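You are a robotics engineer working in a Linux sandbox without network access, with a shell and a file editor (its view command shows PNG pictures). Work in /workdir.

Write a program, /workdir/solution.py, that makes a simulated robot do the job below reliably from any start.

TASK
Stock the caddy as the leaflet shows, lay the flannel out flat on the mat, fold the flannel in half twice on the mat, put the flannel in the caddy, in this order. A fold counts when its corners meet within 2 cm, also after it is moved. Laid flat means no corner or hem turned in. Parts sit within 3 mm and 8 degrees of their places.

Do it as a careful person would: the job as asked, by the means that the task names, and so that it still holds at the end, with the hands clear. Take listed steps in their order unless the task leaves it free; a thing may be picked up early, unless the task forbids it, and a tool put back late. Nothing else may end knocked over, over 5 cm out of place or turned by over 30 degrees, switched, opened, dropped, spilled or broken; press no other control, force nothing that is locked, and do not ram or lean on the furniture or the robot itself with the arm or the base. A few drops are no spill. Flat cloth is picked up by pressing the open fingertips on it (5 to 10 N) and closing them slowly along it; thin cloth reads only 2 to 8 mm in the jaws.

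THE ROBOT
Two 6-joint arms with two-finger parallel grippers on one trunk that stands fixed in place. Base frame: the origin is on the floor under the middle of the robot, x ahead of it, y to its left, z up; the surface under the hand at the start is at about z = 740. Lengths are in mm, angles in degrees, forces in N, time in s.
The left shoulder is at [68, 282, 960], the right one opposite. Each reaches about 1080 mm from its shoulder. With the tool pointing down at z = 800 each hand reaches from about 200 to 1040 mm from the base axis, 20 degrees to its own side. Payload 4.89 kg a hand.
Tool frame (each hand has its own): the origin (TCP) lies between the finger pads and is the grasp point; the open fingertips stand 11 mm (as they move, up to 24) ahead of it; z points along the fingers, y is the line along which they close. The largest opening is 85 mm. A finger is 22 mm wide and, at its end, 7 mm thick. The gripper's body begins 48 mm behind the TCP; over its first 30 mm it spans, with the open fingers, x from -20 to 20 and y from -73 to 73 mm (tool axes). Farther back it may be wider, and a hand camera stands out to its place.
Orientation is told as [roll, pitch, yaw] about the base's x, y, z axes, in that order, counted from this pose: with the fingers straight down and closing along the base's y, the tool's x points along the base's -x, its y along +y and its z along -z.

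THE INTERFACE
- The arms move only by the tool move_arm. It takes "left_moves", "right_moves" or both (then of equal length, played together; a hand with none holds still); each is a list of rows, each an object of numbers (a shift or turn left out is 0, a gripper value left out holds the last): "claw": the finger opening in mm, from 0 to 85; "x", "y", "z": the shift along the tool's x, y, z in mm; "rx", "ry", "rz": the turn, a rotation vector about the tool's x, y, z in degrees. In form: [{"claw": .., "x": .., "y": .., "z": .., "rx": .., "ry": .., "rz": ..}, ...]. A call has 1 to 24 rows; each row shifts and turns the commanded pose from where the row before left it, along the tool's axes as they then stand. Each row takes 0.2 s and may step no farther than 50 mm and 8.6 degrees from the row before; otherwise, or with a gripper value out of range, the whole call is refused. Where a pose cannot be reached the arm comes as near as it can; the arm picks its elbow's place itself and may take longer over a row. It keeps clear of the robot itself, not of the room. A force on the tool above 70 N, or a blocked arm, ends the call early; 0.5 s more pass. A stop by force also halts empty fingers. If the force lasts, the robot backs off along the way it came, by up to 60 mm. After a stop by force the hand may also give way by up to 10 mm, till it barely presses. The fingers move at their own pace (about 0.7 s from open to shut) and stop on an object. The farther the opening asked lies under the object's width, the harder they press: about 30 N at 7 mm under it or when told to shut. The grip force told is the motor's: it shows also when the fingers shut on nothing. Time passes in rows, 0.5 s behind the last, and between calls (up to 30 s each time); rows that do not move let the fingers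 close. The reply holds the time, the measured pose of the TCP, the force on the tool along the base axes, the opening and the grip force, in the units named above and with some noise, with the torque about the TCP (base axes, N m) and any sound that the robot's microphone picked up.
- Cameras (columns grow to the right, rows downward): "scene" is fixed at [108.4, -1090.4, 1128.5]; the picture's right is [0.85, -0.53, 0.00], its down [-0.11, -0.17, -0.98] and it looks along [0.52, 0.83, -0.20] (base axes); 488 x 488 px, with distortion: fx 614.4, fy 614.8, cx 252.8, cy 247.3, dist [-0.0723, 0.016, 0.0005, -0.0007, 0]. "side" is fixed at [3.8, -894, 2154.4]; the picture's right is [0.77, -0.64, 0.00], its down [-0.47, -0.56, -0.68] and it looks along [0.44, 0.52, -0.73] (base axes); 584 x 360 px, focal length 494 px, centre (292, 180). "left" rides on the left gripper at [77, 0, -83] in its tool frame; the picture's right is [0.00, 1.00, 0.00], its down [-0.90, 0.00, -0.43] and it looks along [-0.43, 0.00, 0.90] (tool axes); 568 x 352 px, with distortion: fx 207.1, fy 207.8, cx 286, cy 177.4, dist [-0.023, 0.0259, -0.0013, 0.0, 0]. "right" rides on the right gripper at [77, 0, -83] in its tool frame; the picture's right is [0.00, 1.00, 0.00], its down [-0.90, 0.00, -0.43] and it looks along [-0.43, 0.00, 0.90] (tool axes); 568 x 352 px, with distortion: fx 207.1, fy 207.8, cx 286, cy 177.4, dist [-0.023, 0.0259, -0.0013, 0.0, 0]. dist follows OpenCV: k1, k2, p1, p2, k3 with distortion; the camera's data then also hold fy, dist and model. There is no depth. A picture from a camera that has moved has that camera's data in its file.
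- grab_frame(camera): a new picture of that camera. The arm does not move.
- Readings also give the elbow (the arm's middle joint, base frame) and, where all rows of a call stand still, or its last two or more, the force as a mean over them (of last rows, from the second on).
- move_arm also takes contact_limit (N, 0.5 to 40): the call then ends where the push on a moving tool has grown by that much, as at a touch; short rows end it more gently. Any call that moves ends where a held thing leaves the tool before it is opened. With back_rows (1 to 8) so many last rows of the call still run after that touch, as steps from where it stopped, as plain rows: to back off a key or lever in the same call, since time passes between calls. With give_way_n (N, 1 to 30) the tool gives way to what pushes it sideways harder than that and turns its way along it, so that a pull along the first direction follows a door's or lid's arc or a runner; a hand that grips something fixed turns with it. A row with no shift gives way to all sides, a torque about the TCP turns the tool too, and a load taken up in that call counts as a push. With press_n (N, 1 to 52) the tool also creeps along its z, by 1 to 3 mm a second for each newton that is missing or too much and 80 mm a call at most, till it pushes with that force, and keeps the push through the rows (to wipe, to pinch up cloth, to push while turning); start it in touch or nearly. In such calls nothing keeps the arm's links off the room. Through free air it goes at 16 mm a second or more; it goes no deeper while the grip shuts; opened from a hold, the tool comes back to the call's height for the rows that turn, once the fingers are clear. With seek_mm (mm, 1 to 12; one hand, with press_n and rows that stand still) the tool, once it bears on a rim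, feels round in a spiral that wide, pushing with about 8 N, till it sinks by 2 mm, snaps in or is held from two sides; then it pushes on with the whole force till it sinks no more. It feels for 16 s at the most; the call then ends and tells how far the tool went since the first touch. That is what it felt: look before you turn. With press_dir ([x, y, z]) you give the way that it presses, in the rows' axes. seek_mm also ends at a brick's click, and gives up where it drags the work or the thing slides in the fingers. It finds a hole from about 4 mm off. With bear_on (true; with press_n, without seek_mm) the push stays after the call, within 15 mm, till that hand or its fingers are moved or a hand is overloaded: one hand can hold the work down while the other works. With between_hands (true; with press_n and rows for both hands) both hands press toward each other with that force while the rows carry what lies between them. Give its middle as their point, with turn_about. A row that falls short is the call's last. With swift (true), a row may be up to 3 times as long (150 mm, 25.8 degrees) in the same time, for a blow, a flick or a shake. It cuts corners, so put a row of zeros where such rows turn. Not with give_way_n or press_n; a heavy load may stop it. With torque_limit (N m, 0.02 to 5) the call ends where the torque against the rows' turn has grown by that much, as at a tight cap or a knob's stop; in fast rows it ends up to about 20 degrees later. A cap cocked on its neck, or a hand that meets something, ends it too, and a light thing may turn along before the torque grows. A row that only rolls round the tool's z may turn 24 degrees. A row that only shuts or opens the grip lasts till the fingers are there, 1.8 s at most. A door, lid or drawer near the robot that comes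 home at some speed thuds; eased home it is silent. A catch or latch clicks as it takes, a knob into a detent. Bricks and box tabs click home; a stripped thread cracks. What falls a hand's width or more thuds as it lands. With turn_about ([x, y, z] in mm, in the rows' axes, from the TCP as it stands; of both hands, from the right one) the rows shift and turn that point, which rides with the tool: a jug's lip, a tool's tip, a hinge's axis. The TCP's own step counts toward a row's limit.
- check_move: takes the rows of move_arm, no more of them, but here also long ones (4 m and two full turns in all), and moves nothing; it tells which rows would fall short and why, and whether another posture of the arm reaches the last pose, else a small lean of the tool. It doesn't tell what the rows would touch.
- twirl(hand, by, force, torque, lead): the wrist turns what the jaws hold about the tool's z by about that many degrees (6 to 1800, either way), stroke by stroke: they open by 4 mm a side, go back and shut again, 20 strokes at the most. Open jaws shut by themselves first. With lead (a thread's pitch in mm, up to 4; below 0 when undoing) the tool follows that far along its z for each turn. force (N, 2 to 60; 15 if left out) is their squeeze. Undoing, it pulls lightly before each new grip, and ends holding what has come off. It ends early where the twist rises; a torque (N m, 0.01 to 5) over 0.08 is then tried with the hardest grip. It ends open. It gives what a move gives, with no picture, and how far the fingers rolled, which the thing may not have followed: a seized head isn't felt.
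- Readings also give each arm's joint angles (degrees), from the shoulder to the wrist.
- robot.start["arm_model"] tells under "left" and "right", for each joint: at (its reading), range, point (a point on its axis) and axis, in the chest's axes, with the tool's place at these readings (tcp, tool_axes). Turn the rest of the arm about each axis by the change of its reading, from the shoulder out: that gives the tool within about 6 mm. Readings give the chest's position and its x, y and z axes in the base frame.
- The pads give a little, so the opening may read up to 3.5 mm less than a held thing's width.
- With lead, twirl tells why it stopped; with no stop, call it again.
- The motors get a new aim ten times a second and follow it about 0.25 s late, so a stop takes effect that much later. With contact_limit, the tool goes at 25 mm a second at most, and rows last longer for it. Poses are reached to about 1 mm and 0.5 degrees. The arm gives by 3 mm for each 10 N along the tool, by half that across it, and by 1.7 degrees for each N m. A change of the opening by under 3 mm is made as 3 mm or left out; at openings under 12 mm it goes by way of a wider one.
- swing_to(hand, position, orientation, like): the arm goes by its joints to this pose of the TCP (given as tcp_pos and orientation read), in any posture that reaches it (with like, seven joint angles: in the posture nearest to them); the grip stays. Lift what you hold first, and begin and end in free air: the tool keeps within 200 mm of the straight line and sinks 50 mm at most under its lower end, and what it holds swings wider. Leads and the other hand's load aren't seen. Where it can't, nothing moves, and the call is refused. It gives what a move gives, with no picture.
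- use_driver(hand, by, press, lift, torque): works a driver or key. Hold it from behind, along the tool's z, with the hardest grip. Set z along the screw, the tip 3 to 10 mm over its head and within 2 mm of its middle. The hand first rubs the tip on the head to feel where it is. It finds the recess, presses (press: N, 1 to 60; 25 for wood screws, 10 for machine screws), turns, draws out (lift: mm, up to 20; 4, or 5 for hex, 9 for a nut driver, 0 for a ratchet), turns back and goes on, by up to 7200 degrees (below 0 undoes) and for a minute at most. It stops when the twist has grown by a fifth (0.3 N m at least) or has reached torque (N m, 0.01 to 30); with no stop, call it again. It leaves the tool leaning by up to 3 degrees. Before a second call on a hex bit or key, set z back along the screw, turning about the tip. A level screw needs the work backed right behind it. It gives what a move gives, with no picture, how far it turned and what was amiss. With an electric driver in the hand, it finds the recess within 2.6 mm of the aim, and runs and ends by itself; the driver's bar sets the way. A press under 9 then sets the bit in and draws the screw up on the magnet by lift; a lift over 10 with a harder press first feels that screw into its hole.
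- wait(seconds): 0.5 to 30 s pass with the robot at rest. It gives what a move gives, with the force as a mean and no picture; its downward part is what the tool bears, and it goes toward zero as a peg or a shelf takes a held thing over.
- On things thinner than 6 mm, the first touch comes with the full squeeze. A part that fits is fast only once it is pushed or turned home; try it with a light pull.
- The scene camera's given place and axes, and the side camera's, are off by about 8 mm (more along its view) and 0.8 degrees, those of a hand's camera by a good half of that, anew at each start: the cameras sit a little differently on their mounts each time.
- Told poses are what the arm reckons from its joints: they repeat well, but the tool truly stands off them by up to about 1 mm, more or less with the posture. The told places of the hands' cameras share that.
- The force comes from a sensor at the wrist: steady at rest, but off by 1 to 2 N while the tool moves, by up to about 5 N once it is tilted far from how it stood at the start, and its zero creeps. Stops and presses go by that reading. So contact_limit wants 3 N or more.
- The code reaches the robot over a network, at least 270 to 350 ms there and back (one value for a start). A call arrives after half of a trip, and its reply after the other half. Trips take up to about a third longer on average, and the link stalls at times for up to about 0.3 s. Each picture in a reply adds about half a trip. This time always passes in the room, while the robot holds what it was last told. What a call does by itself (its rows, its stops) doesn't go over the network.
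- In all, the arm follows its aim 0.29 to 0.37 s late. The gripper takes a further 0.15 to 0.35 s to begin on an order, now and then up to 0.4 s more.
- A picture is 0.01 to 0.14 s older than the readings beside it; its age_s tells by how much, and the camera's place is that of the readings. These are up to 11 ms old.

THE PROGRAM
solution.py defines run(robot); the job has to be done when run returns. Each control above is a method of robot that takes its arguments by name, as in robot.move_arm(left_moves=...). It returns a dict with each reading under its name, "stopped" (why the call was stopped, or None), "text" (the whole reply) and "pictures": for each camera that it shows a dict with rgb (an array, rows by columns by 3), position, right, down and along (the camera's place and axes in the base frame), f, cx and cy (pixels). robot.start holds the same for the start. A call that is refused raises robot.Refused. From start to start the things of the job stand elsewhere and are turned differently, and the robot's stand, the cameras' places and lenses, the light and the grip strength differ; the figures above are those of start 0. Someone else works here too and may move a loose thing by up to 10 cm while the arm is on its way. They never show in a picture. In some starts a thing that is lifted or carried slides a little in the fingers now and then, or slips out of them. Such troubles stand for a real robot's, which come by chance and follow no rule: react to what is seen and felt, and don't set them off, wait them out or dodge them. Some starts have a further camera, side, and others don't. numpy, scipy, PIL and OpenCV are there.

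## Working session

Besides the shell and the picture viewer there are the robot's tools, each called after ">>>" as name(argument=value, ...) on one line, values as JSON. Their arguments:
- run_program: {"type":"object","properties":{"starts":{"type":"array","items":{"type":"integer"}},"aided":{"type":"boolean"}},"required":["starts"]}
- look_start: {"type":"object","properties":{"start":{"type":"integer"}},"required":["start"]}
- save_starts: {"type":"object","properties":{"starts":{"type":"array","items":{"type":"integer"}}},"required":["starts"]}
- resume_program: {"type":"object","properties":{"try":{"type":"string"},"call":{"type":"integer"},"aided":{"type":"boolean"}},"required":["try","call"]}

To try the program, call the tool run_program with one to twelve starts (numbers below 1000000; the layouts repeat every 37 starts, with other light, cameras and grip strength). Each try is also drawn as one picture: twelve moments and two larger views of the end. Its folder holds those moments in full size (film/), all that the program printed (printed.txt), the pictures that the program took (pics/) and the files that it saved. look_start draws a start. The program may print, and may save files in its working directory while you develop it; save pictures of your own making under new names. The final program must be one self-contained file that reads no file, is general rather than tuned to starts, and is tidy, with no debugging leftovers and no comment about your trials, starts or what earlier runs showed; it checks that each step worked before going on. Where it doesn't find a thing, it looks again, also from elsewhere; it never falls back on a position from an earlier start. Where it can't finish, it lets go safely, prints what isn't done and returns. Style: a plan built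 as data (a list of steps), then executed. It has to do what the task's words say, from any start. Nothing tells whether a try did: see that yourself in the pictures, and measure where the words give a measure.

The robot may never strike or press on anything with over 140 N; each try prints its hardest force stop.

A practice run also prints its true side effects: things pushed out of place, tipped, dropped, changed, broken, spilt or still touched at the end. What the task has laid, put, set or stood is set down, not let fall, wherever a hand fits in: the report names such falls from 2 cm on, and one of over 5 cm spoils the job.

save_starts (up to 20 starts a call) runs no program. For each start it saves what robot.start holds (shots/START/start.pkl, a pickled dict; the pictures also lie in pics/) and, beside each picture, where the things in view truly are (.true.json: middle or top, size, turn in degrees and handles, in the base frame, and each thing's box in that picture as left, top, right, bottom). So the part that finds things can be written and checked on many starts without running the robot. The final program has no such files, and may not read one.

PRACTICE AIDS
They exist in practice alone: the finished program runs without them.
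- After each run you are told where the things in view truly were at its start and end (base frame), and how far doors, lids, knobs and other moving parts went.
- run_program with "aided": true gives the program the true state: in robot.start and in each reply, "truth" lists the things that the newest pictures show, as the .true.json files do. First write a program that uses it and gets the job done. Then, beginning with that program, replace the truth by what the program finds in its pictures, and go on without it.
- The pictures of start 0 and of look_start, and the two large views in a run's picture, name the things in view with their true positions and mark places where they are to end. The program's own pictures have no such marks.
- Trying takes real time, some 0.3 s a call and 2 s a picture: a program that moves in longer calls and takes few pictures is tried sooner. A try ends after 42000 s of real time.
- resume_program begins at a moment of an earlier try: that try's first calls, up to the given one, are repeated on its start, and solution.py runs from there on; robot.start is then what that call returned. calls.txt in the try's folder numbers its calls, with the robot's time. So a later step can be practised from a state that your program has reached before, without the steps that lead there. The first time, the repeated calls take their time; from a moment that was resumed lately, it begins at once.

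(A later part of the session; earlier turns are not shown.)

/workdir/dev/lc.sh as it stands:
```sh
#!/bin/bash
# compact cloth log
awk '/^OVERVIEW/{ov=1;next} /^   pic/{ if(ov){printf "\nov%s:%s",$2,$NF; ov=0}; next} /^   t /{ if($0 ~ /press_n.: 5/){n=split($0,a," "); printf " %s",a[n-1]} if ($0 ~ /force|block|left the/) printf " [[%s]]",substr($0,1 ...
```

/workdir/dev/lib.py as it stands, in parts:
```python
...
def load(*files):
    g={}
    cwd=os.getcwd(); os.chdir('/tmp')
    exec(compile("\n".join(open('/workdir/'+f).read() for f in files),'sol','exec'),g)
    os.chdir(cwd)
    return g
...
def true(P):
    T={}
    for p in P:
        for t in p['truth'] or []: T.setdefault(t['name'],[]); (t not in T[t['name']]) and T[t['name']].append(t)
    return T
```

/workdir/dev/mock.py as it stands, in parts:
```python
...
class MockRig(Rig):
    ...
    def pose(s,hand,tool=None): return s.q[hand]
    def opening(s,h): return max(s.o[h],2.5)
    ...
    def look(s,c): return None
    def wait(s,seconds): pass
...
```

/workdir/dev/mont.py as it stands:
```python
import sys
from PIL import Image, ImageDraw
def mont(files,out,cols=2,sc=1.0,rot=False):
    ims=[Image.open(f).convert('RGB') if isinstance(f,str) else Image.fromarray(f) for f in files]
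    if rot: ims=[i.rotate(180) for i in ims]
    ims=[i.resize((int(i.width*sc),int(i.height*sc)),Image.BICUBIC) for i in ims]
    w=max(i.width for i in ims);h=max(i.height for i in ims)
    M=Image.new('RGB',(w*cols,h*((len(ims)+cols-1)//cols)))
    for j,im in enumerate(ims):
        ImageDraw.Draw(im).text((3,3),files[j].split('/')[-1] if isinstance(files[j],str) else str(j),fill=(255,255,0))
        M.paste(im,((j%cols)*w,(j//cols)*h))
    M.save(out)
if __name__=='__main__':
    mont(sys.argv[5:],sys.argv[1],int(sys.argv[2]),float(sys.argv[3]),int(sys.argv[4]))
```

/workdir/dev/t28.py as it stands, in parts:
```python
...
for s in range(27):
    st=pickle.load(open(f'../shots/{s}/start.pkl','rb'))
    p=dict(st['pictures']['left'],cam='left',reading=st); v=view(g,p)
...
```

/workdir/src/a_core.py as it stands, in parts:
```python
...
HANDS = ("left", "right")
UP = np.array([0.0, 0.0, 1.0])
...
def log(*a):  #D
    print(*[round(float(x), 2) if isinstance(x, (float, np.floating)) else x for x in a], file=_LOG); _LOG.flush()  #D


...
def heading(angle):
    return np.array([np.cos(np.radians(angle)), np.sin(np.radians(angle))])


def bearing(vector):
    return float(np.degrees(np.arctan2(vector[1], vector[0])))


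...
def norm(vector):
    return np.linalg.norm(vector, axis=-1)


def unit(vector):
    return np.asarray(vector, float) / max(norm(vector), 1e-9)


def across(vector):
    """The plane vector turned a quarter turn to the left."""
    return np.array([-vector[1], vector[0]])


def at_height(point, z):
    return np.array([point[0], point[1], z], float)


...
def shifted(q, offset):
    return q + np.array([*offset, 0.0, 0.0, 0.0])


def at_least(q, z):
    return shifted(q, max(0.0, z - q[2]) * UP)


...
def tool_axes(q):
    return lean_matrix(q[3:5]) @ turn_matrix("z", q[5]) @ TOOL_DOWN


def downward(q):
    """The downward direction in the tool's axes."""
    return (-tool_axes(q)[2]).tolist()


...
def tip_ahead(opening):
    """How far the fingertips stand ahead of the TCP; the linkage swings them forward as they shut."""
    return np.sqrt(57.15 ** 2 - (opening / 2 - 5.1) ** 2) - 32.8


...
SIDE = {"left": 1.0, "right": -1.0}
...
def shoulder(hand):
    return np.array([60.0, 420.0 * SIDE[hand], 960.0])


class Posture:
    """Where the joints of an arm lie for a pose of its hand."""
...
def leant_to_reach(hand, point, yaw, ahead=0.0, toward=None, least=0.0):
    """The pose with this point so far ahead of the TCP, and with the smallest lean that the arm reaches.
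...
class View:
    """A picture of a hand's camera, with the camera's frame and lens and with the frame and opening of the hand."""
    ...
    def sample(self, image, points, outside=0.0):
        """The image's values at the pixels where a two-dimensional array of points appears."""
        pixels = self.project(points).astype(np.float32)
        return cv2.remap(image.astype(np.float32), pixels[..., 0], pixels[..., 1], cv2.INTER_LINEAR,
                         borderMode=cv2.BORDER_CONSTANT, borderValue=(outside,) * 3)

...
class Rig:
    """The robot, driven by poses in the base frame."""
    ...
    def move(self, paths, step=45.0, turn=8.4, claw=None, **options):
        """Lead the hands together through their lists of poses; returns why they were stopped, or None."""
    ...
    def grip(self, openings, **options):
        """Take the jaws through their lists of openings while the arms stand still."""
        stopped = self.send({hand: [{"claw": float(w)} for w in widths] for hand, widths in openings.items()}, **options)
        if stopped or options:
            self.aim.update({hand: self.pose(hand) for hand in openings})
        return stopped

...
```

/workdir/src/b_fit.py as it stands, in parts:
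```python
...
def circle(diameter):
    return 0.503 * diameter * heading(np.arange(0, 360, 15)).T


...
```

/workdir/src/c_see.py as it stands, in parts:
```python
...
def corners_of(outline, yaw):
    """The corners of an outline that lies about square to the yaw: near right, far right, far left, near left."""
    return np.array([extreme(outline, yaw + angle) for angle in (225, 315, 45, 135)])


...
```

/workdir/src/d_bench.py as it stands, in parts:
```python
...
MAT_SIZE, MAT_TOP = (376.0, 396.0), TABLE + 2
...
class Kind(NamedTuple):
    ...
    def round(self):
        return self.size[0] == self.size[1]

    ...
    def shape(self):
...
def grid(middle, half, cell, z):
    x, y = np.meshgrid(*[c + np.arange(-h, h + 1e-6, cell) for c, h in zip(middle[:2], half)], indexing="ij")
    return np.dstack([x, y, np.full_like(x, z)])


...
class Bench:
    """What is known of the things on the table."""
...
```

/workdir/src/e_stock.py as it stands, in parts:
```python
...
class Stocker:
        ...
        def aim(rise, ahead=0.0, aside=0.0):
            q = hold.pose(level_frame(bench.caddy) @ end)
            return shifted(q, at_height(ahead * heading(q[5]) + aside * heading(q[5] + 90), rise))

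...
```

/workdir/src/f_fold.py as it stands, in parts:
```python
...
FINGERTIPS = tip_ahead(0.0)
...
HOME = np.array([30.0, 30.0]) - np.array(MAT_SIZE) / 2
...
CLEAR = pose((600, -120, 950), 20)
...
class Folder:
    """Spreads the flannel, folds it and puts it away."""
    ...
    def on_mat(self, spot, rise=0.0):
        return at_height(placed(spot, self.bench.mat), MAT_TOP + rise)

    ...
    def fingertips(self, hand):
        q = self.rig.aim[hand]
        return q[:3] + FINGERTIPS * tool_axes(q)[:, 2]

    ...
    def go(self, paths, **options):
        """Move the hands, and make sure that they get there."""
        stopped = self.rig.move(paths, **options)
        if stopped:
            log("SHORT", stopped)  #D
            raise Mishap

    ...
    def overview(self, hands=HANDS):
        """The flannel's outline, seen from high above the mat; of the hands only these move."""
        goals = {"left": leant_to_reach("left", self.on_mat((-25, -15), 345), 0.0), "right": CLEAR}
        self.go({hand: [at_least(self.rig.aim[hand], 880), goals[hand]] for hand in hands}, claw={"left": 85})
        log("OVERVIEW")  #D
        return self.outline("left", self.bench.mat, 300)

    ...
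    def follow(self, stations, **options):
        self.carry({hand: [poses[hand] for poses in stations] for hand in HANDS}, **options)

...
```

```bash
cd /workdir; cat dev/ovs.py dev/pq.py dev/lib.py dev/mock.py; ls runs | tr '\n' ' '; python3 - <<'E'
import json
t=json.load(open('shots/0/pics/000_left.true.json')) if __import__('os').path.exists('shots/0/pics/000_left.true.json') else None
print([x for x in (t if isinstance(t,list) else t.get('things',t)) if 'flannel' in str(x)] if t else __import__('os').listdir('shots/0'))
E
```

```text
# top views of the overview pictures: ovs.py cols half scale runs...
from lib import *
import numpy as np, cv2, re
g=load('src/a_core.py','src/b_fit.py','src/d_bench.py','src/c_see.py'); globals().update(g)
ims=[]; half=int(sys.argv[2]); sc=float(sys.argv[3])
for a in sys.argv[4:]:
    r,*sel=a.split(':'); P=pics(r); L=open(f'../runs/{r}/log.txt').read().split('\n')
    cal=eval(re.search(r'calibration \S+ (\[.*\])','\n'.join(L)).group(1)); m=np.array(cal[12:14])+[-20,-20]
    I=[int(L[k+1].split()[1]) for k,l in enumerate(L) if l.startswith('OVERVIEW')]
    I=eval('I['+sel[0].replace('~',':')+']') if sel else I[1:]
    for i in np.atleast_1d(I):
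        v=view(g,P[i]); pts=grid(m,(half,half),1/sc,745.)
        im=v.sample(v.rgb,pts)[::-1,::-1]
        im=np.ascontiguousarray(np.clip(im*230/np.percentile(im[...,0],97),0,255).astype(np.uint8))
        px=lambda q:(int(sc*(half-(q[1]-m[1]))),int(sc*(half-(q[0]-m[0]))))
        fl=[t for t in P[i]['truth'] or [] if t['name']=='flannel']
        if fl:
            for k,p in enumerate(np.array(fl[0]['own_corners'])):
                u=px(v.position+(p-v.position)*(745-v.position[2])/(p[2]-v.position[2]))
                cv2.circle(im,u,2,(255,0,0),-1); cv2.putText(im,f"{k}:{int(p[2]-743)}",(u[0]+3,u[1]-3),0,0.35,(0,255,255),1)
        k0=[k for k,l in enumerate(L) if l.startswith(f'   pic {i} ')][0]
        for l in L[k0+1:]:
            if l.startswith('OVERVIEW'): break
            if l.startswith('PINCH'):
                q=np.array(re.findall(r'\[(.*?)\]',l)[1].split(),float); cv2.circle(im,px(q),6,(0,0,255) if 'left' in l else (0,160,0),1)
        cv2.putText(im,f"{r[9:]}/{i} {fl[0]['lies_open'] if fl else ''}",(3,im.shape[0]-5),0,0.4,(255,255,255),1)
        ims.append(im)
mont(ims,'/workdir/v/a.png',int(sys.argv[1]),1.0)
# usage: pq.py out-cols scale crop run:idx,idx run:idx ...   (crop: c = centre crop, f = full)
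import sys,pickle
sys.path.insert(0,'/workdir/dev')
from mont import mont
import numpy as np
from PIL import Image, ImageDraw
cols,sc,crop=int(sys.argv[1]),float(sys.argv[2]),sys.argv[3]
ims=[]
for a in sys.argv[4:]:
    run,idx=a.split(':')
    P=pickle.load(open(f'/workdir/runs/{run}/pics.pkl','rb'))
    I=[]
    for t in idx.split(','):
        if '-' in t[1:]: x,y=t.split('-'); I+=list(range(int(x),int(y)+1))
        else: I.append(int(t))
    for i in I:
        if i>=len(P): continue
        im=Image.fromarray(P[i]['rgb'])
        if P[i]['cam'] in('left','right'):
            im=im.rotate(180)
            if crop=='c': im=im.crop((142,50,422,270))
        elif crop=='c': im=im.crop((130,120,410,340))
        else: im=im.crop((0,60,488,412))
        ImageDraw.Draw(im).text((3,im.size[1]-12),f"{run[8:]} {i} {P[i]['cam']}",fill=(255,60,60))
        ims.append(np.array(im))
mont(ims,'/workdir/v/a.png',cols,sc)
import os,sys,pickle
sys.path.insert(0,'/workdir/dev')
from mont import mont
def load(*files):
    g={}
    cwd=os.getcwd(); os.chdir('/tmp')
    exec(compile("\n".join(open('/workdir/'+f).read() for f in files),'sol','exec'),g)
    os.chdir(cwd)
    return g
def pics(run): return pickle.load(open(f'/workdir/runs/{run}/pics.pkl','rb'))
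def corners(p):
    import numpy as np
    return np.array([t for t in p['truth'] if t['name']=='flannel'][0]['own_corners'])
def view(g,p):
    r=g['Rig'].__new__(g['Rig']); r.reading=p['reading']; h=p['cam'] if p['cam'] in ('left','right') else 'left'
    v=g['View'](p,h,p['tool'] if 'tool' in p else r.tool(h),r.opening(h))
    if p.get('mount') is not None: v.mount(p['mount'])
    return v
def true(P):
    T={}
    for p in P:
        for t in p['truth'] or []: T.setdefault(t['name'],[]); (t not in T[t['name']]) and T[t['name']].append(t)
    return T
# kinematic dry run of the cloth motions
from lib import *
import numpy as np, traceback
g=load('src/a_core.py','src/b_fit.py','src/d_bench.py','src/c_see.py','src/e_stock.py','src/f_fold.py'); globals().update(g)
g['log']=lambda *a: None
def balls(hand,q,opening):
    p=Posture(hand,q); A=tool_axes(q); out=[]
    def seg(a,b,r,n=8): out.extend([(*x,r) for x in np.linspace(a,b,n)])
    normal=at_height(heading(p.azimuth+90),0)*SIDE[hand]
    seg(shoulder(hand)-138*normal,p.elbow-138*normal,58,14); seg(p.elbow-138*normal,p.elbow,60,4); seg(p.elbow,p.forearm_end,45,14)
    seg(p.forearm_end+30*normal,p.inner_wrist,45,5); seg(p.inner_wrist,p.wrist,45,5); seg(p.wrist-30*A[:,2],q[:3]-100*A[:,2],44,6)
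    seg(q[:3]+A@[84,-15,-90],q[:3]+A@[84,15,-90],26,2)
    for s in (1,-1): seg(q[:3]+A@[0,s*(opening/2+3),15],q[:3]+A@[0,s*(opening/4+32),-62],17,5)
    return np.array(out)
class MockRig(Rig):
    def __init__(s):
        s.q={'left':pose((695,324,985)),'right':pose((628,-202,984))}; s.o=dict(left=85.,right=85.); s.aim=dict(s.q); s.reading={'t':0}; s.stats={}; s.robot=s
    def pose(s,hand,tool=None): return s.q[hand]
    def opening(s,h): return max(s.o[h],2.5)
    def force(s,h): return np.zeros(3)
    def look(s,c): return None
    def wait(s,seconds): pass
    def send(s,rows,**o):
        where='<'.join(f.name for f in traceback.extract_stack()[::-1] if f.filename=='sol' and f.name not in('move','go','carry','follow','grip'))
        n=len(list(rows.values())[0]); assert n<=24
        for k in range(n):
            for h,R in rows.items():
                r=R[k]; d=np.array([r.get(a,0) for a in 'xyz']); w=np.array([r.get(a,0) for a in('rx','ry','rz')])
                assert norm(d)<=50*(3 if o.get("swift") else 1) and norm(w)<=8.6*(3 if o.get("swift") else 1),(where,d,w)
                A=tool_axes(s.q[h]); q=pose_of(frame(s.q[h][:3]+A@d,A@Rotation.from_rotvec(w,degrees=True).as_matrix()))
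                q[5]+=360*np.round((s.q[h][5]-q[5])/360); s.q[h]=q; s.o[h]=r.get('claw',s.o[h])
            a,b=(balls(h,s.q[h],s.o[h]) for h in HANDS)
            gap=(norm(a[:,None,:3]-b[:,:3])-a[:,None,3]-b[:,3]).min()
            P=[Posture(h,s.q[h]) for h in HANDS]
            st=s.stats.setdefault(where,[1e9,1e9,0,1e9,0,0]); st[0]=min(st[0],gap); st[1]=min(st[1],*[p.spare for p in P]); st[2]=max(st[2],*[abs(p.roll) for p in P]); st[3]=min(st[3],*[p.regular for p in P]); st[4]=max(st[4],*[norm(s.q[h][3:5]) for h in HANDS]); st[5]+=1
        s.reading['t']+=0.2*n+0.9
def poly(pts):
    pts=np.array(pts,float); return np.vstack([np.linspace(a,b,int(norm(a-b))) for a,b in zip(pts,np.roll(pts,-1,0))])
class B: pass
def bench(cx,cy):
    b=B(); b.caddy=np.array([cx,cy,0.]); b.mat=np.array([cx+20,cy+345,0.]); b.in_caddy=lambda s: at_height(placed(s,b.caddy),0); return b
def show(rig):
    for k,v in rig.stats.items():
        if v[0]<60 or v[1]<3 or v[2]>165 or v[3]<0.35 or '-v' in sys.argv: print('  ',k,'gap %d spare %d roll %d reg %.2f lean %d rows %d'%tuple(v))
003_start0 004_start0 005_start0 005_start10 005_start4 005_start5 006_start0 006_start10 006_start11 006_start14 006_start2 006_start20 006_start22 006_start5 007_start0 007_start1 007_start14 007_start17 007_start3 007_start8 008_start1 009_start1 010_start1 011_start1 012_start0 012_start14 012_start20 012_start22 012_start3 012_start8 013_start0 013_start1 013_start15 013_start22 013_start24 013_start3 014_start0 014_start1 014_start14 014_start15 014_start22 014_start24 015_start0 015_start1 015_start13 015_start14 015_start15 015_start18 015_start2 015_start22 015_start24 015_start25 015_start6 015_start8 016_start0 016_start1 016_start13 016_start14 016_start17 016_start18 016_start2 016_start24 016_start3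 016_start5 016_start8 016_start9 017_start1 018_start0 018_start1 018_start13 018_start14 018_start17 018_start18 018_start2 018_start24 018_start3 018_start5 018_start8 018_start9 019_start0 019_start1 019_start13 019_start14 019_start15 019_start18 019_start24 019_start3 019_start5 019_start6 019_start8 019_start9 020_start1 021_start0 021_start1 021_start13 021_start14 021_start15 021_start18 021_start24 021_start3 021_start5 021_start6 021_start8 021_start9 022_start1 023_start1 [{'name': 'flannel', 'centre': [728.0, 316.0, 763.0], 'corners': [[696.0, 395.0, 753.0], [642.0, 215.0, 743.0], [678.0, 204.0, 747.0], [791.0, 393.0, 751.0]], 'top_z': 803.0, 'own_corners': [[791.0, 393.0, 751.0], [718.0, 330.0, 743.0], [642.0, 215.0, 743.0], [773.0, 291.0, 744.0]], 'lies_open': 0.18, 'box': [207, 98, 336, 197]}]
```

```bash
cd /workdir; for s in 0 1 3 5 6 8 9 13 14 15 18 24; do echo -n "== $s"; dev/lc.sh 021_start$s 160; done | cut -c1-170 | head -90
```

```text
== 0
ov14:0.18 Pl o4.0 tail0 tail299 Pl o6.1 tail0 tail238 Pl o4.3 tail0 tail281 Pl o4.7 tail0 tail302 MISHAP spread:1504 < open_up:1459
ov55:0.32 Pl o4.0 tail0 tail401 Pl o4.3 tail0 tail374 Pr o4.0 st380 lay0
ov79:0.56 Pl o1.1 span249 [[ t 406.7 w 47 n 21 stopped in row 21 (left hand): the held thing left the tool; the commanded pose is now the measure]] SHORT stoppe
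ov82:0.21 MISHAP run:1603 < spread:1497

== 1
ov14:0.18 Pl o4.7 tail0 tail302 Pl o2.5 tail0 tail419 Pr o2.5 st427 lay0
ov38:0.42
ov39:0.39 Pl o0.0 LOST MISHAP spread:1504 < open_up:1479 < take:1308 < carry:1274
ov42:0.25 Pl o2.5 tail0 tail392 Pr o3.1 st419 lay0
ov56:0.45
ov57:0.45 Pl o5.9 span245 st242 st241 lay0
ov68:0.79 MISHAP run:1603 < spread:1497

== 3
ov14:0.18 Pl o2.8 tail0 tail331 Pr o2.8 st367 lay0
ov25:0.47 Pl o2.0 span264 st282 st282 lay0
ov34:0.76 Pr o2.8 Pl o1.6 st280 st278 lay0
ov45:0.86 Pr o3.6 Pl o2.4 st250 st257 lay0
ov56:0.82 Pr o2.8 Pl o2.0 st231 st231 lay0
ov67:0.76 MISHAP run:1603 < spread:1497

== 5
ov14:0.16 Pl o5.5 tail0 tail288 Pl o8.1 tail0 tail343 Pr o2.2 st364 lay0
ov32:0.43 Pl o2.2 span247 st265 st264 lay0
ov41:0.66 Pr o5.2 Pl o3.7 st288 st295 lay0
ov52:0.7 Pr o1.9 Pl o2.2 st259 st256 lay0
ov63:0.91 MISHAP run:1603 < spread:1497

== 6
ov14:0.18 Pl o6.0 tail0 tail300 Pl o3.9 tail0 tail260 Pl o6.0 tail0 tail366 Pr o2.8 st393 lay0
ov39:0.45 Pl o3.2 span249 st253 st251 lay0
ov47:0.45 Pl o2.8 tail0 tail404 Pl o7.1 tail0 tail328 Pr o3.2 st334 lay0
ov65:0.5 Pl o2.3 span225 st236 st234 lay0
ov73:0.77 MISHAP run:1603 < spread:1497

== 8
ov14:0.18 Pl o2.8 tail0 tail323 Pl o2.8 tail0 tail273 Pl o5.3 tail0 tail312 Pl o3.2 tail0 tail383 Pr o2.1 st411 lay0
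ov58:0.45 Pl o5.3 span268 st272 st270 lay0
ov69:0.46 MISHAP run:1603 < spread:1497

== 9
ov14:0.16 Pl o2.9 tail0 tail330 Pr o3.1 st366 lay0
ov28:0.28
ov29:0.27 SHORT fell short MISHAP spread:1504 < open_up:1479 < take:1298 < go:1267
ov30:0.19 Pl o2.9 tail0 tail413 Pr o1.9 st429 lay0
ov44:0.46
ov45:0.46 Pl o3.1 span273 st277 [[ t 303.9 w 14 n 3 stopped in row 3 (left hand): the held thing left the tool; the commanded pose is now the measured ]] SHORT 
ov55:0.24 MISHAP run:1603 < spread:1497

== 13
ov14:0.17 Pl o6.4 tail0 tail327 Pr o2.3 st344 lay0
ov28:0.56 Pl o4.8 span260 st264 st264 lay0
ov40:0.71 Pr o3.2 Pl o2.1 st305 st305 lay0
ov54:0.76 Pr o3.9 Pl o3.9 st255 st255 lay0
ov68:0.78 MISHAP run:1603 < spread:1497

== 14
ov14:0.19 Pl o6.7 tail0 tail327 Pr o9.6 st340 lay0
ov25:0.41 Pl o1.5 span265 st297 st302 lay0
ov33:0.69 Pr o2.2 Pl o4.4 st256 st255 lay0
ov44:0.93 Pr o4.4 Pl o30.7 LOST MISHAP spread:1508 < draw_over_edge:1413 < follow:1360 < carry:1274
ov49:0.28 MISHAP run:1603 < spread:1497

== 15
ov14:0.17 Pl o4.4 tail0 tail359 Pr o4.0 st373 lay0
ov28:0.43 Pl o2.0 span271 st268 st266 lay0
ov40:0.51 Pl o2.4 tail0 tail398 Pl o4.8 tail0 tail317 Pl o2.0 tail0 tail342 Pr o2.4 st347 lay0
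ov74:0.43 Pl o7.6 span263 st267 st266 lay0
ov86:0.79 MISHAP run:1603 < spread:1497

== 18
ov14:0.18 Pl o3.6 tail0 tail308 Pl o1.5 tail0 tail424 Pr o2.0 st425 lay0
ov32:0.49
ov33:0.49 Pl o8.4 span262 st259 st259 lay0
ov42:0.47 Pl o4.1 tail0 tail402 Pr o8.0 st423 lay0
ov53:0.47
ov54:0.47 Pl o5.2 span260 st264 st261 lay0
ov63:0.88 MISHAP run:1603 < spread:1497

== 24
ov14:0.18 Pl o3.2 tail0 tail268 Pl o5.1 tail0 tail422 Pl o3.5 tail0 tail336 Pr o9.9 st365 lay0
ov48:0.5 Pl o2.9 span220 st231 st229 lay0
ov59:0.79 MISHAP run:1603 < spread:1497
```

```bash
cd /workdir/dev; python ovs.py 6 215 0.58 021_start3:0~ 021_start5:0~ 021_start13:0~ 021_start14:0~4 021_start18:1~ 021_start24:1~ 2>&1 | tail -3
```

```text
(no output)
```

View /workdir/v/a.png

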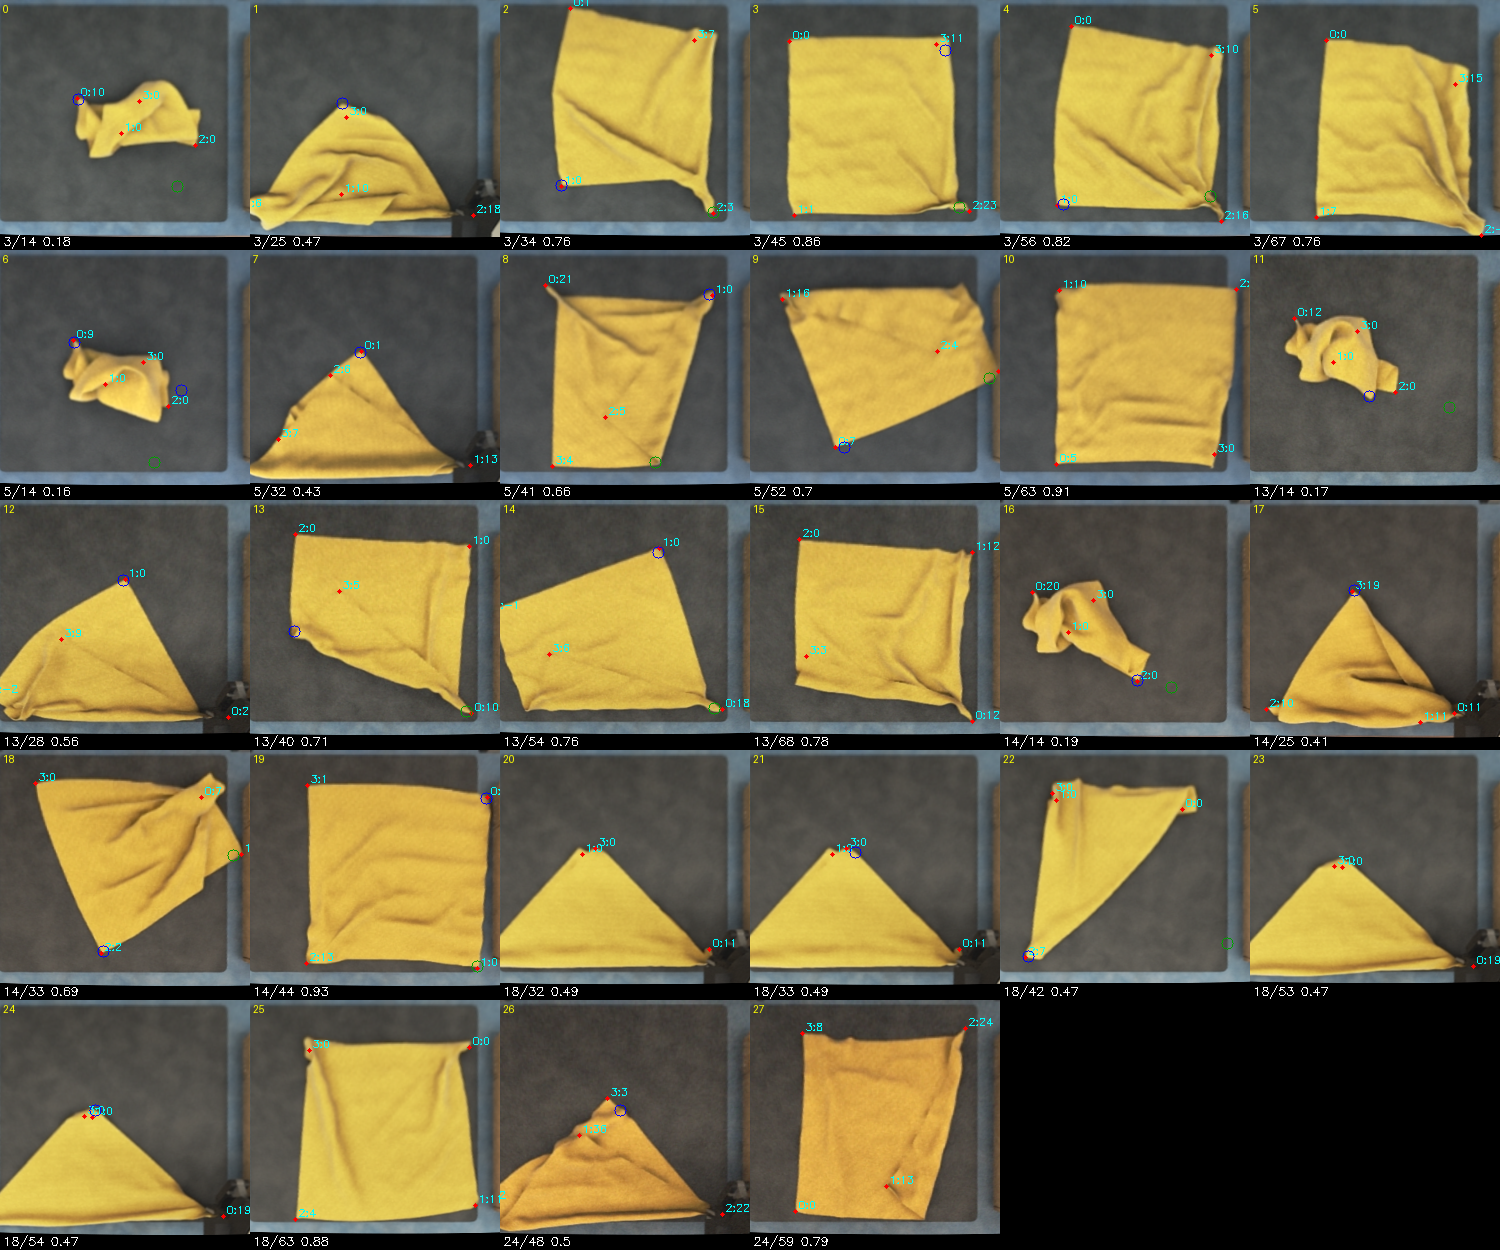

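```bash
cd /workdir/dev; cat > hp.py <<'E'
from lib import *
import numpy as np, cv2, json, glob
g=load('src/a_core.py','src/b_fit.py','src/d_bench.py','src/c_see.py'); globals().update(g)
ims=[]
for s in range(27):
    st=pickle.load(open(f'../shots/{s}/start.pkl','rb'))
    T=json.load(open(glob.glob(f'../shots/{s}/pics/*left.true.json')[0]))
    T=T if isinstance(T,list) else T['things']
    fl=[t for t in T if t['name']=='flannel']
    if not fl: print(s,'none'); continue
    fl=fl[0]; v=View(st['pictures']['left'],'left',np.eye(4),85)
    m=np.array(fl['centre'][:2]); half=125; sc=0.84
    pts=grid(m,(half,half),1/sc,750.)
    im=v.sample(v.rgb,pts)[::-1,::-1]
    im=np.ascontiguousarray(np.clip(im*230/np.percentile(im[...,0],98),0,255).astype(np.uint8))
    px=lambda q:(int(sc*(half-(q[1]-m[1]))),int(sc*(half-(q[0]-m[0]))))
    for k,p in enumerate(np.array(fl['own_corners'])):
        u=px(v.position+(p-v.position)*(750-v.position[2])/(p[2]-v.position[2]))
        cv2.circle(im,u,2,(255,0,0),-1); cv2.putText(im,f"{k}:{int(p[2]-743)}",(u[0]+3,u[1]-3),0,0.35,(0,255,255),1)
    cv2.putText(im,f"s{s}",(3,im.shape[0]-5),0,0.4,(255,255,255),1)
    ims.append(im)
mont(ims,'/workdir/v/a.png',7,1.0)
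E
python hp.py
```

```text
(no output)
```

View /workdir/v/a.png

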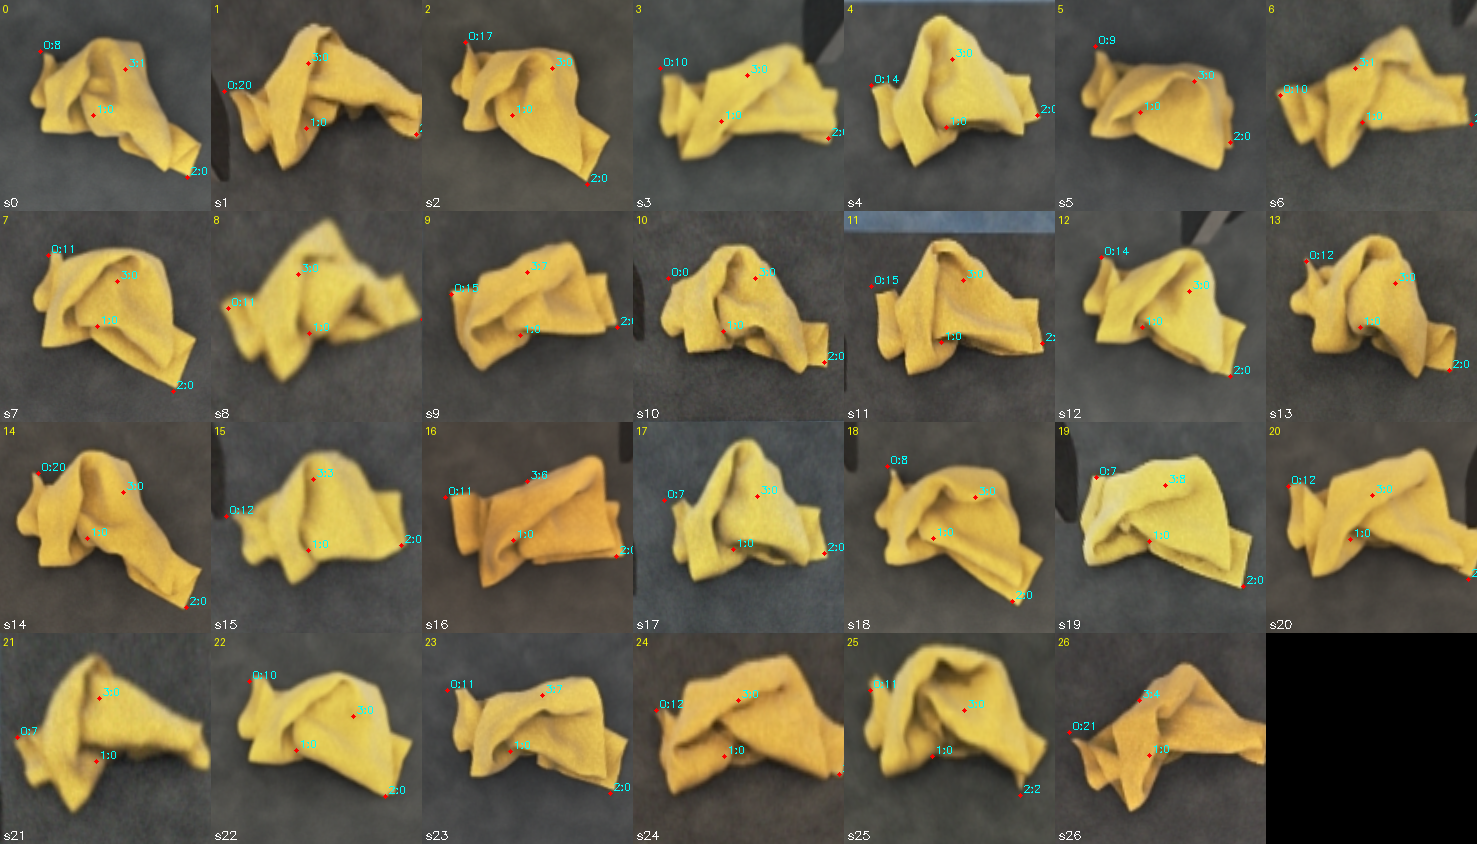

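```bash
cd /workdir; for r in runs/016_* runs/018_* runs/019_* runs/021_*; do b=$(basename $r); awk -v b=$b '/^LAY triangle/{sp=$3; f=1} /^OVERVIEW/{n++; if(f){ if(sp>395) printf "%s:%d ", b, n-1; f=0}}' $r/log.txt; done > /tmp/tri.txt; cat /tmp/tri.txt; cd dev; python ovs.py 6 215 0.58 $(cat /tmp/tri.txt) 2>&1 | tail -3
```

```text
021_start1:1 021_start1:4 021_start18:1 021_start18:4 021_start8:1 021_start9:4 
```

View /workdir/v/a.png

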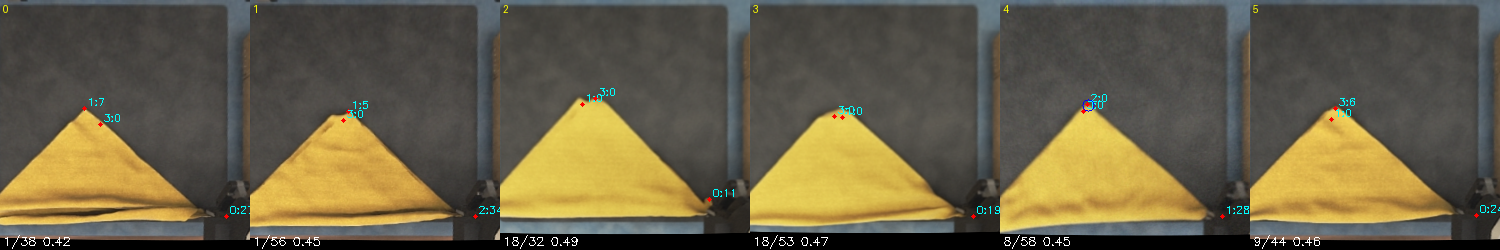

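```bash
cd /workdir; sed -n 1,75p src/d_bench.py; ls runs/015_start8 runs/015_start8/film
```

```text
# ---------------------------------------------------------------- the things

TABLE = 740.0
MAT_SIZE, MAT_TOP = (376.0, 396.0), TABLE + 2
CADDY_SIZE, WALL_TOP, RACK_TOP, PIN_TOP = (300.0, 236.0), TABLE + 31, TABLE + 27.7, TABLE + 48
TRAY_MIDDLE, TRAY_FLOOR, SOCKET_FLOOR = (-32.0, 0.0), TABLE + 6, TABLE + 8
SLOTS = [(118.0, 94.0), (118.0, 58.0), (118.0, 22.0)]
PINS = [(118.0, -14.0), (118.0, -48.0)]
RECESS = (118.0, -90.0)
WOOD = (0.32, -0.43)
TABS = [(u + end, v) for u, v in SLOTS for end in (-22.5, 22.5)]


def caddy_shape(spacing):
    tray = prism(rectangle((-32, 0), (236, 236), 0.2), TABLE, WALL_TOP, spacing)
    rack = prism(rectangle((118, 0), (64, 236), 0.2), TABLE, RACK_TOP, spacing)
    return np.vstack([tray[tray[:, 0] < 80], rack[rack[:, 0] > 92]])


MAT_SHAPE = prism(rectangle((0, 0), MAT_SIZE, 6), TABLE, MAT_TOP, 20)
CADDY_SHAPE = caddy_shape(14)
RACK_SHAPE = np.vstack([caddy_shape(6), marking(circle(38.4) + RECESS, RACK_TOP)]
                       + [marking(rectangle(tab, (7, 22), 0.2), RACK_TOP) for tab in TABS])
STANCES = (np.eye(3), turn_matrix("y", 90), turn_matrix("z", 90) @ turn_matrix("x", 90))
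LABEL_HALF, LID, BEVEL = 73.0, 10.0, 0.25


class Kind(NamedTuple):
    """A sort of part. Its frame lies in its middle, with z upward when it stands; its tone is relative to the table's."""
    name: str
    size: tuple
    tone: tuple
    seat_level: float

    @property
    def round(self):
        return self.size[0] == self.size[1]

    @property
    def core(self):
        """The stretch of its axis that has the tone."""
        return (self.size[2] / 2 - LID if self is POT else -self.size[2] / 2), self.size[2] / 2

    def extent(self, stance):
        return np.abs(STANCES[stance] @ self.size)

    def frame(self, place, level, stance=0):
        return level_frame(place, level + self.extent(stance)[2] / 2) @ frame(np.zeros(3), STANCES[stance])

    def block_round(self, own):
        """The upright box round a part that has this frame."""
        yaw = bearing(own[:, np.argmin(np.abs(own[2, :3]))])
        size = np.abs(turn_matrix("z", -yaw) @ own[:3, :3]) @ self.size
        return Block(at_height(own[:, 3], yaw), size[:2], own[2, 3] + size[2] / 2, 1.0, own[2, 3] - size[2] / 2)

    @lru_cache
    def shape(self):
        outline = circle(self.size[0]) if self.round else rectangle((0, 0), self.size[:2], 1.5)
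        shape = prism(outline, *self.core, 4.5, crease=True)
        if self is POT:
            seam = shape[:, 8] == -1
            shape[seam, 6:9], shape[seam, 12] = shape[seam, 9:12], True
            body = prism(0.98 * outline, -self.size[2] / 2, self.core[0], 4.5)
            shape = np.vstack([shape, body[body[:, 8] != 1]])
        shape[:, :3] -= BEVEL * np.abs(shape[:, 8:9]) * (shape[:, 6:9] + shape[:, 9:12])
        return shape


STICKS = (Kind("red stick", (30.0, 20.0, 62.0), (0.87, -0.24, -0.47), SOCKET_FLOOR),
          Kind("green stick", (30.0, 20.0, 62.0), (-0.21, -0.55, 0.15), SOCKET_FLOOR),
          Kind("white stick", (30.0, 20.0, 62.0), (0.18, -0.16, 0.65), SOCKET_FLOOR))
DRUM = Kind("felt drum", (26.0, 26.0, 28.0), (0.21, -0.29, 0.54), RACK_TOP)
POT = Kind("polish pot", (36.0, 36.0, 48.0), (0.18, -0.16, -0.55), SOCKET_FLOOR)
runs/015_start8:
calls.txt
film
film.png
log.txt
pics
pics.pkl
printed.txt
solution.py

runs/015_start8/film:
00_0s.png
01_19s.png
02_55s.png
03_70s.png
04_88s.png
05_113s.png
06_135s.png
07_169s.png
08_199s.png
09_243s.png
10_305s.png
11_347s.png
```

```bash
cd /workdir; cp src/f_fold.py dev/f_fold_v5.txt; cat > dev/exp9.py <<'E'


LIMIT = 9999
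V = {}
STATE1 = {'mounts': {'left': [7.336094342105079, 2.5115261275753444, -0.7903383360728284, 0.4540182739110957, -0.3130675695806135, 0.4723462426814908], 'right': [-0.3511395895851785, 0.3775809682904762, 0.4218056319843477, -0.02153339046775369, -0.4815374804919695, 0.5265930372067051]}, 'mat': [831.4643269681391, 303.7782325728117, -0.13887292517053487], 'caddy': [812.0117360615187, -39.99613180845269, -0.11027581168863647], 'eyes': {'left': [[0.0008296244760468419, -0.9030600934165336, -0.42951342167824036, 76.75983019343646], [0.9999996550079038, 0.0007669483084581374, 0.00031902094750765886, -0.1907888964898632], [4.131950555810726e-05, -0.42951353816709126, 0.9030604181470278, -83.2423598040729], [0.0, 0.0, 0.0, 1.0]], 'right': [[0.0007114431306205482, -0.903055440956637, -0.4295234154353942, 76.80064725999398], [0.9999996962629912, 0.0007791952928285495, 1.812791920649537e-05, -0.3390950595107865], [0.0003183121073942752, -0.42952329787022026, 0.9030557210184169, -82.9564826143975], [0.0, 0.0, 0.0, 1.0]]}}


def where():
    import traceback
    log("MISHAP", " < ".join(f"{f.name}:{f.lineno}" for f in traceback.extract_tb(__import__("sys").exc_info()[2])))


def square_of(outline, yaw):
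    """The corners in which the lines along the outline's four sides meet."""
    corners = corners_of(outline, yaw)
    lines = []
    for a, b in zip(corners, np.roll(corners, -1, axis=0)):
        u = unit(b - a)
        s, d = (outline - a) @ u / norm(b - a), (outline - a) @ across(u)
        near = outline[(s > 0.15) & (s < 0.85) & (np.abs(d) < 40)]
        vx, vy, x, y = cv2.fitLine(near.astype(np.float32), cv2.DIST_HUBER, 0, 0.01, 0.01).ravel()
        lines.append([-vy, vx, -vy * x + vx * y])
    lines = np.array(lines, float)
    return np.array([np.linalg.solve(lines[[k - 1, k], :2], lines[[k - 1, k], 2]) for k in range(4)])


def middle_fold(f, ends, yaws, least, trailing, goal, length, force=5.0, opening=40.0, inset=11.0, two=False):
    rig = f.rig
    along = bearing(ends["left"] - ends["right"])
    spots = {"right": ends["right"] + inset * heading(along), "left": ends["left"] - inset * heading(along)}

    def over(hand, rise):
        return leant_to_reach(hand, at_height(spots[hand], MAT_TOP + 4 + rise), along + yaws[hand], tip_ahead(opening), along if hand == "right" or two else along + 180, least[hand])

    f.go({h: [at_least(rig.aim[h], 900), over(h, 130), over(h, 45), over(h, 15), over(h, 0)] for h in HANDS}, claw=dict.fromkeys(HANDS, opening))
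    for h in HANDS:
        rig.grip({h: opening * np.array([1, 1, 1, 0.6, 0.3, 0, 0])}, press_n=force, press_dir=downward(rig.aim[h]))
        rig.move({h: [shifted(rig.aim[h], 3 * UP)]})
        log("PINCHED", h, rig.opening(h))
    for h in HANDS: rig.look(h)
    span = f.span()
    start = {h: rig.aim[h].copy() for h in HANDS}
    middle = (f.fingertips("left") + f.fingertips("right"))[:2] / 2

    def poses(centre, rise, pitch):
        out = {}
        for h in HANDS:
            point = at_height(centre + SIDE[h] * span / 2 * heading(along), MAT_TOP + rise)
            q = pose(point, start[h][5], start[h][3:5] + pitch * heading(trailing))
            for extra in range(0, 60, 2):
                q[3:5] = start[h][3:5] + pitch * heading(trailing) + extra * unit((point - shoulder(h))[:2])
                q[:3] = point - FINGERTIPS * tool_axes(q)[:, 2]
                if Posture(h, q).spare >= 10:
                    break
            out[h] = q
        return out

    f.follow([poses(middle, 80, 0), poses(middle, length + 15, 0)], step=25)
    rig.look("scene"); rig.look("left")
    u = heading(trailing)
    f.follow([poses(goal + 170 * u, length + 10, 0), poses(goal + 125 * u, length - 25, 5), poses(goal + 60 * u, 55, 20), poses(goal, 8, 35)], step=20)
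    rig.look("scene")
    for h in HANDS: rig.look(h)
    rig.grip(dict.fromkeys(HANDS, [16]))
    rig.move({h: [shifted(rig.aim[h], (*(-30 * u), 5)), shifted(rig.aim[h], (*(-30 * u), 70))] for h in HANDS}, step=15)
    return f.overview()


def run(robot):
    robot.start.update(robot.wait(seconds=0.5))
    rig, bench = Rig(robot), Bench()
    f = Folder(rig, bench)
    try:
        rig.mounts = {k: np.array(v) for k, v in STATE1["mounts"].items()}
        rig.eyes = {k: np.array(v) for k, v in STATE1["eyes"].items()}
        bench.mat, bench.caddy = np.array(STATE1["mat"]), np.array(STATE1["caddy"])
        log("calibration 1", [0] * 12 + STATE1["mat"])
        rig.grip({"left": [40], "right": [40]})
        rig.move({"left": [shifted(rig.aim["left"], (-20, 20, 60))], "right": [shifted(rig.aim["right"], (-20, -20, 80))]})
        outline = f.overview()
        c = square_of(outline, f.yaw)
        log("SQUARE", c.round().tolist())
        outline = middle_fold(f, {"right": (c[0] + c[1]) / 2, "left": (c[2] + c[3]) / 2}, {"left": -180, "right": -180}, {"left": 0, "right": 0}, 0.0, f.on_mat(HOME + (5, 150))[:2], 135)
        c = square_of(outline, f.yaw)
        log("SQUARE", c.round().tolist())
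        outline = middle_fold(f, {"right": (c[0] + c[3]) / 2, "left": (c[1] + c[2]) / 2}, {"left": 0, "right": 180}, {"left": 0, "right": 40}, 90.0, f.on_mat(HOME + (70, 15))[:2], 135, force=10.0, two=True)
    except (Mishap, Failed, robot.Refused):
        where()
        log(__import__("sys").exc_info()[1])
        rig.look("scene")
    finally:
        pickle.dump(_PICS, open("pics.pkl", "wb"))
E
cat > dev/t34.py <<'E'
from mock import *
exec(open('/workdir/dev/exp9.py').read(),g)
for cxy in [(813,-40),(813,60),(763,-140)]:
    print(cxy); rig=MockRig(); b=bench(*cxy); f=Folder(rig,b); f.overview=lambda: None
    rig.q['left']=leant_to_reach("left", f.on_mat((-25, -15), 345), 0.0); rig.q['right']=CLEAR.copy(); rig.aim=dict(rig.q)
    P=lambda x,y: f.on_mat(HOME+(x,y))[:2]
    g['middle_fold'](f,{"right":P(140,0),"left":P(140,300)},{"left": -180, "right": -180}, {"left": 0, "right": 0}, 0.0, P(5,150),135)
    print(rig.stats); rig.stats={}
    rig.q['left']=leant_to_reach("left", f.on_mat((-25, -15), 345), 0.0); rig.q['right']=CLEAR.copy(); rig.aim=dict(rig.q)
    g['middle_fold'](f,{"right":P(0,150),"left":P(150,150)},{"left": 0, "right": 180}, {"left": 0, "right": 40}, 90.0, P(70,15),135,two=True)
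    print(rig.stats)
E
cd dev; python t34.py 2>&1 | sed 's/np.float64//g; s/\.[0-9]*//g'
```

```text
(813, -40)
{'': [(147), (12), (124), (0), (37), 66]}
{'': [(0), (42), (146), (0), (53), 75]}
(813, 60)
{'': [(201), (12), (131), (0), (51), 68]}
{'': [(62), (-120), (172), (0), (120), 93]}
(763, -140)
{'': [(124), (27), (122), (0), (35), 65]}
{'': [(-1), (24), (151), (0), (53), 75]}
```

```bash
cd /workdir; sed -i 's/along if hand == "right" or two else along + 180/along if hand == "right" else along + 180/; s/{"left": 0, "right": 40}, 90.0/{"left": 22, "right": 35}, 90.0/' dev/exp9.py; sed -i 's/{"left": 0, "right": 40}, 90.0/{"left": 22, "right": 35}, 90.0/' dev/t34.py; (cd dev; python t34.py 2>&1 | sed 's/np.float64//g; s/\.[0-9]*//g'); dev/build.sh src/a_core.py src/b_fit.py src/d_bench.py src/c_see.py src/e_stock.py src/f_fold.py dev/exp9.py; python3 -c "
import pickle; s=pickle.load(open('shots/0/start.pkl','rb')); print([(j['at'],j['range']) for j in s['arm_model']['left']['joints']] if 'joints' in s['arm_model']['left'] else s['arm_model']['left'].keys())"
```

```text
(813, -40)
{'': [(147), (12), (124), (0), (37), 66]}
{'': [(-7), (-5), (146), (0), (49), 74]}
(813, 60)
{'': [(201), (12), (131), (0), (51), 68]}
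{'': [(50), (-116), (171), (0), (119), 92]}
(763, -140)
{'': [(124), (27), (122), (0), (35), 65]}
{'': [(4), (-7), (151), (0), (49), 74]}
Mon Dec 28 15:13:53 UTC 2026
dict_keys(['at', 'range', 'point', 'axis', 'slides', 'tcp', 'tool_axes'])
```

>>> resume_program(try="007_start1", call=51, aided=true)

```text
start 1: the program ran to its end; ended at 167 s after 26 calls; force stops 0; side effects: none; picture: runs/024_start1/film.png
truly, at the start (base frame, mm): red compound stick middle [997.0, -211.0, 771.0], turned 40.0 degrees; green compound stick middle [843.0, -218.0, 771.0], turned 55.0 degrees; white compound stick middle [751.0, -326.0, 771.0], turned 105.0 degrees; felt drum middle [999.0, -302.0, 754.0], turned 20.0 degrees; felt drum middle [736.0, -191.0, 754.0], turned 3.0 degrees; polish pot middle [859.0, -400.0, 764.0], turned 156.0 degrees; flannel middle [847.0, 331.0, 765.0], its own corners [[851.0, 435.0, 763.0], [825.0, 343.0, 743.0], [818.0, 210.0, 743.0], [904.0, 341.0, 743.0]], 18% lying open; mat top [833.0, 305.0, 742.0], turned -90.0 degrees; caddy top [781.0, -40.0, 746.0], turned -90.0 degrees
truly, at the end (base frame, mm): red compound stick middle [997.0, -211.0, 771.0], turned 40.0 degrees; green compound stick middle [843.0, -218.0, 771.0], turned 55.0 degrees; white compound stick middle [751.0, -326.0, 771.0], turned 105.0 degrees; felt drum middle [999.0, -302.0, 754.0], turned 20.0 degrees; felt drum middle [736.0, -191.0, 754.0], turned 3.0 degrees; polish pot middle [859.0, -400.0, 764.0], turned 156.0 degrees; flannel middle [750.0, 291.0, 745.0], its own corners [[830.0, 137.0, 743.0], [795.0, 445.0, 743.0], [815.0, 447.0, 759.0], [829.0, 137.0, 746.0]], 49% lying open; mat top [833.0, 305.0, 742.0], turned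 -90.0 degrees; caddy top [781.0, -40.0, 746.0], turned -90.0 degrees; polishing caddy middle [813.0, -40.0, 764.0], turned -90.0 degrees
```

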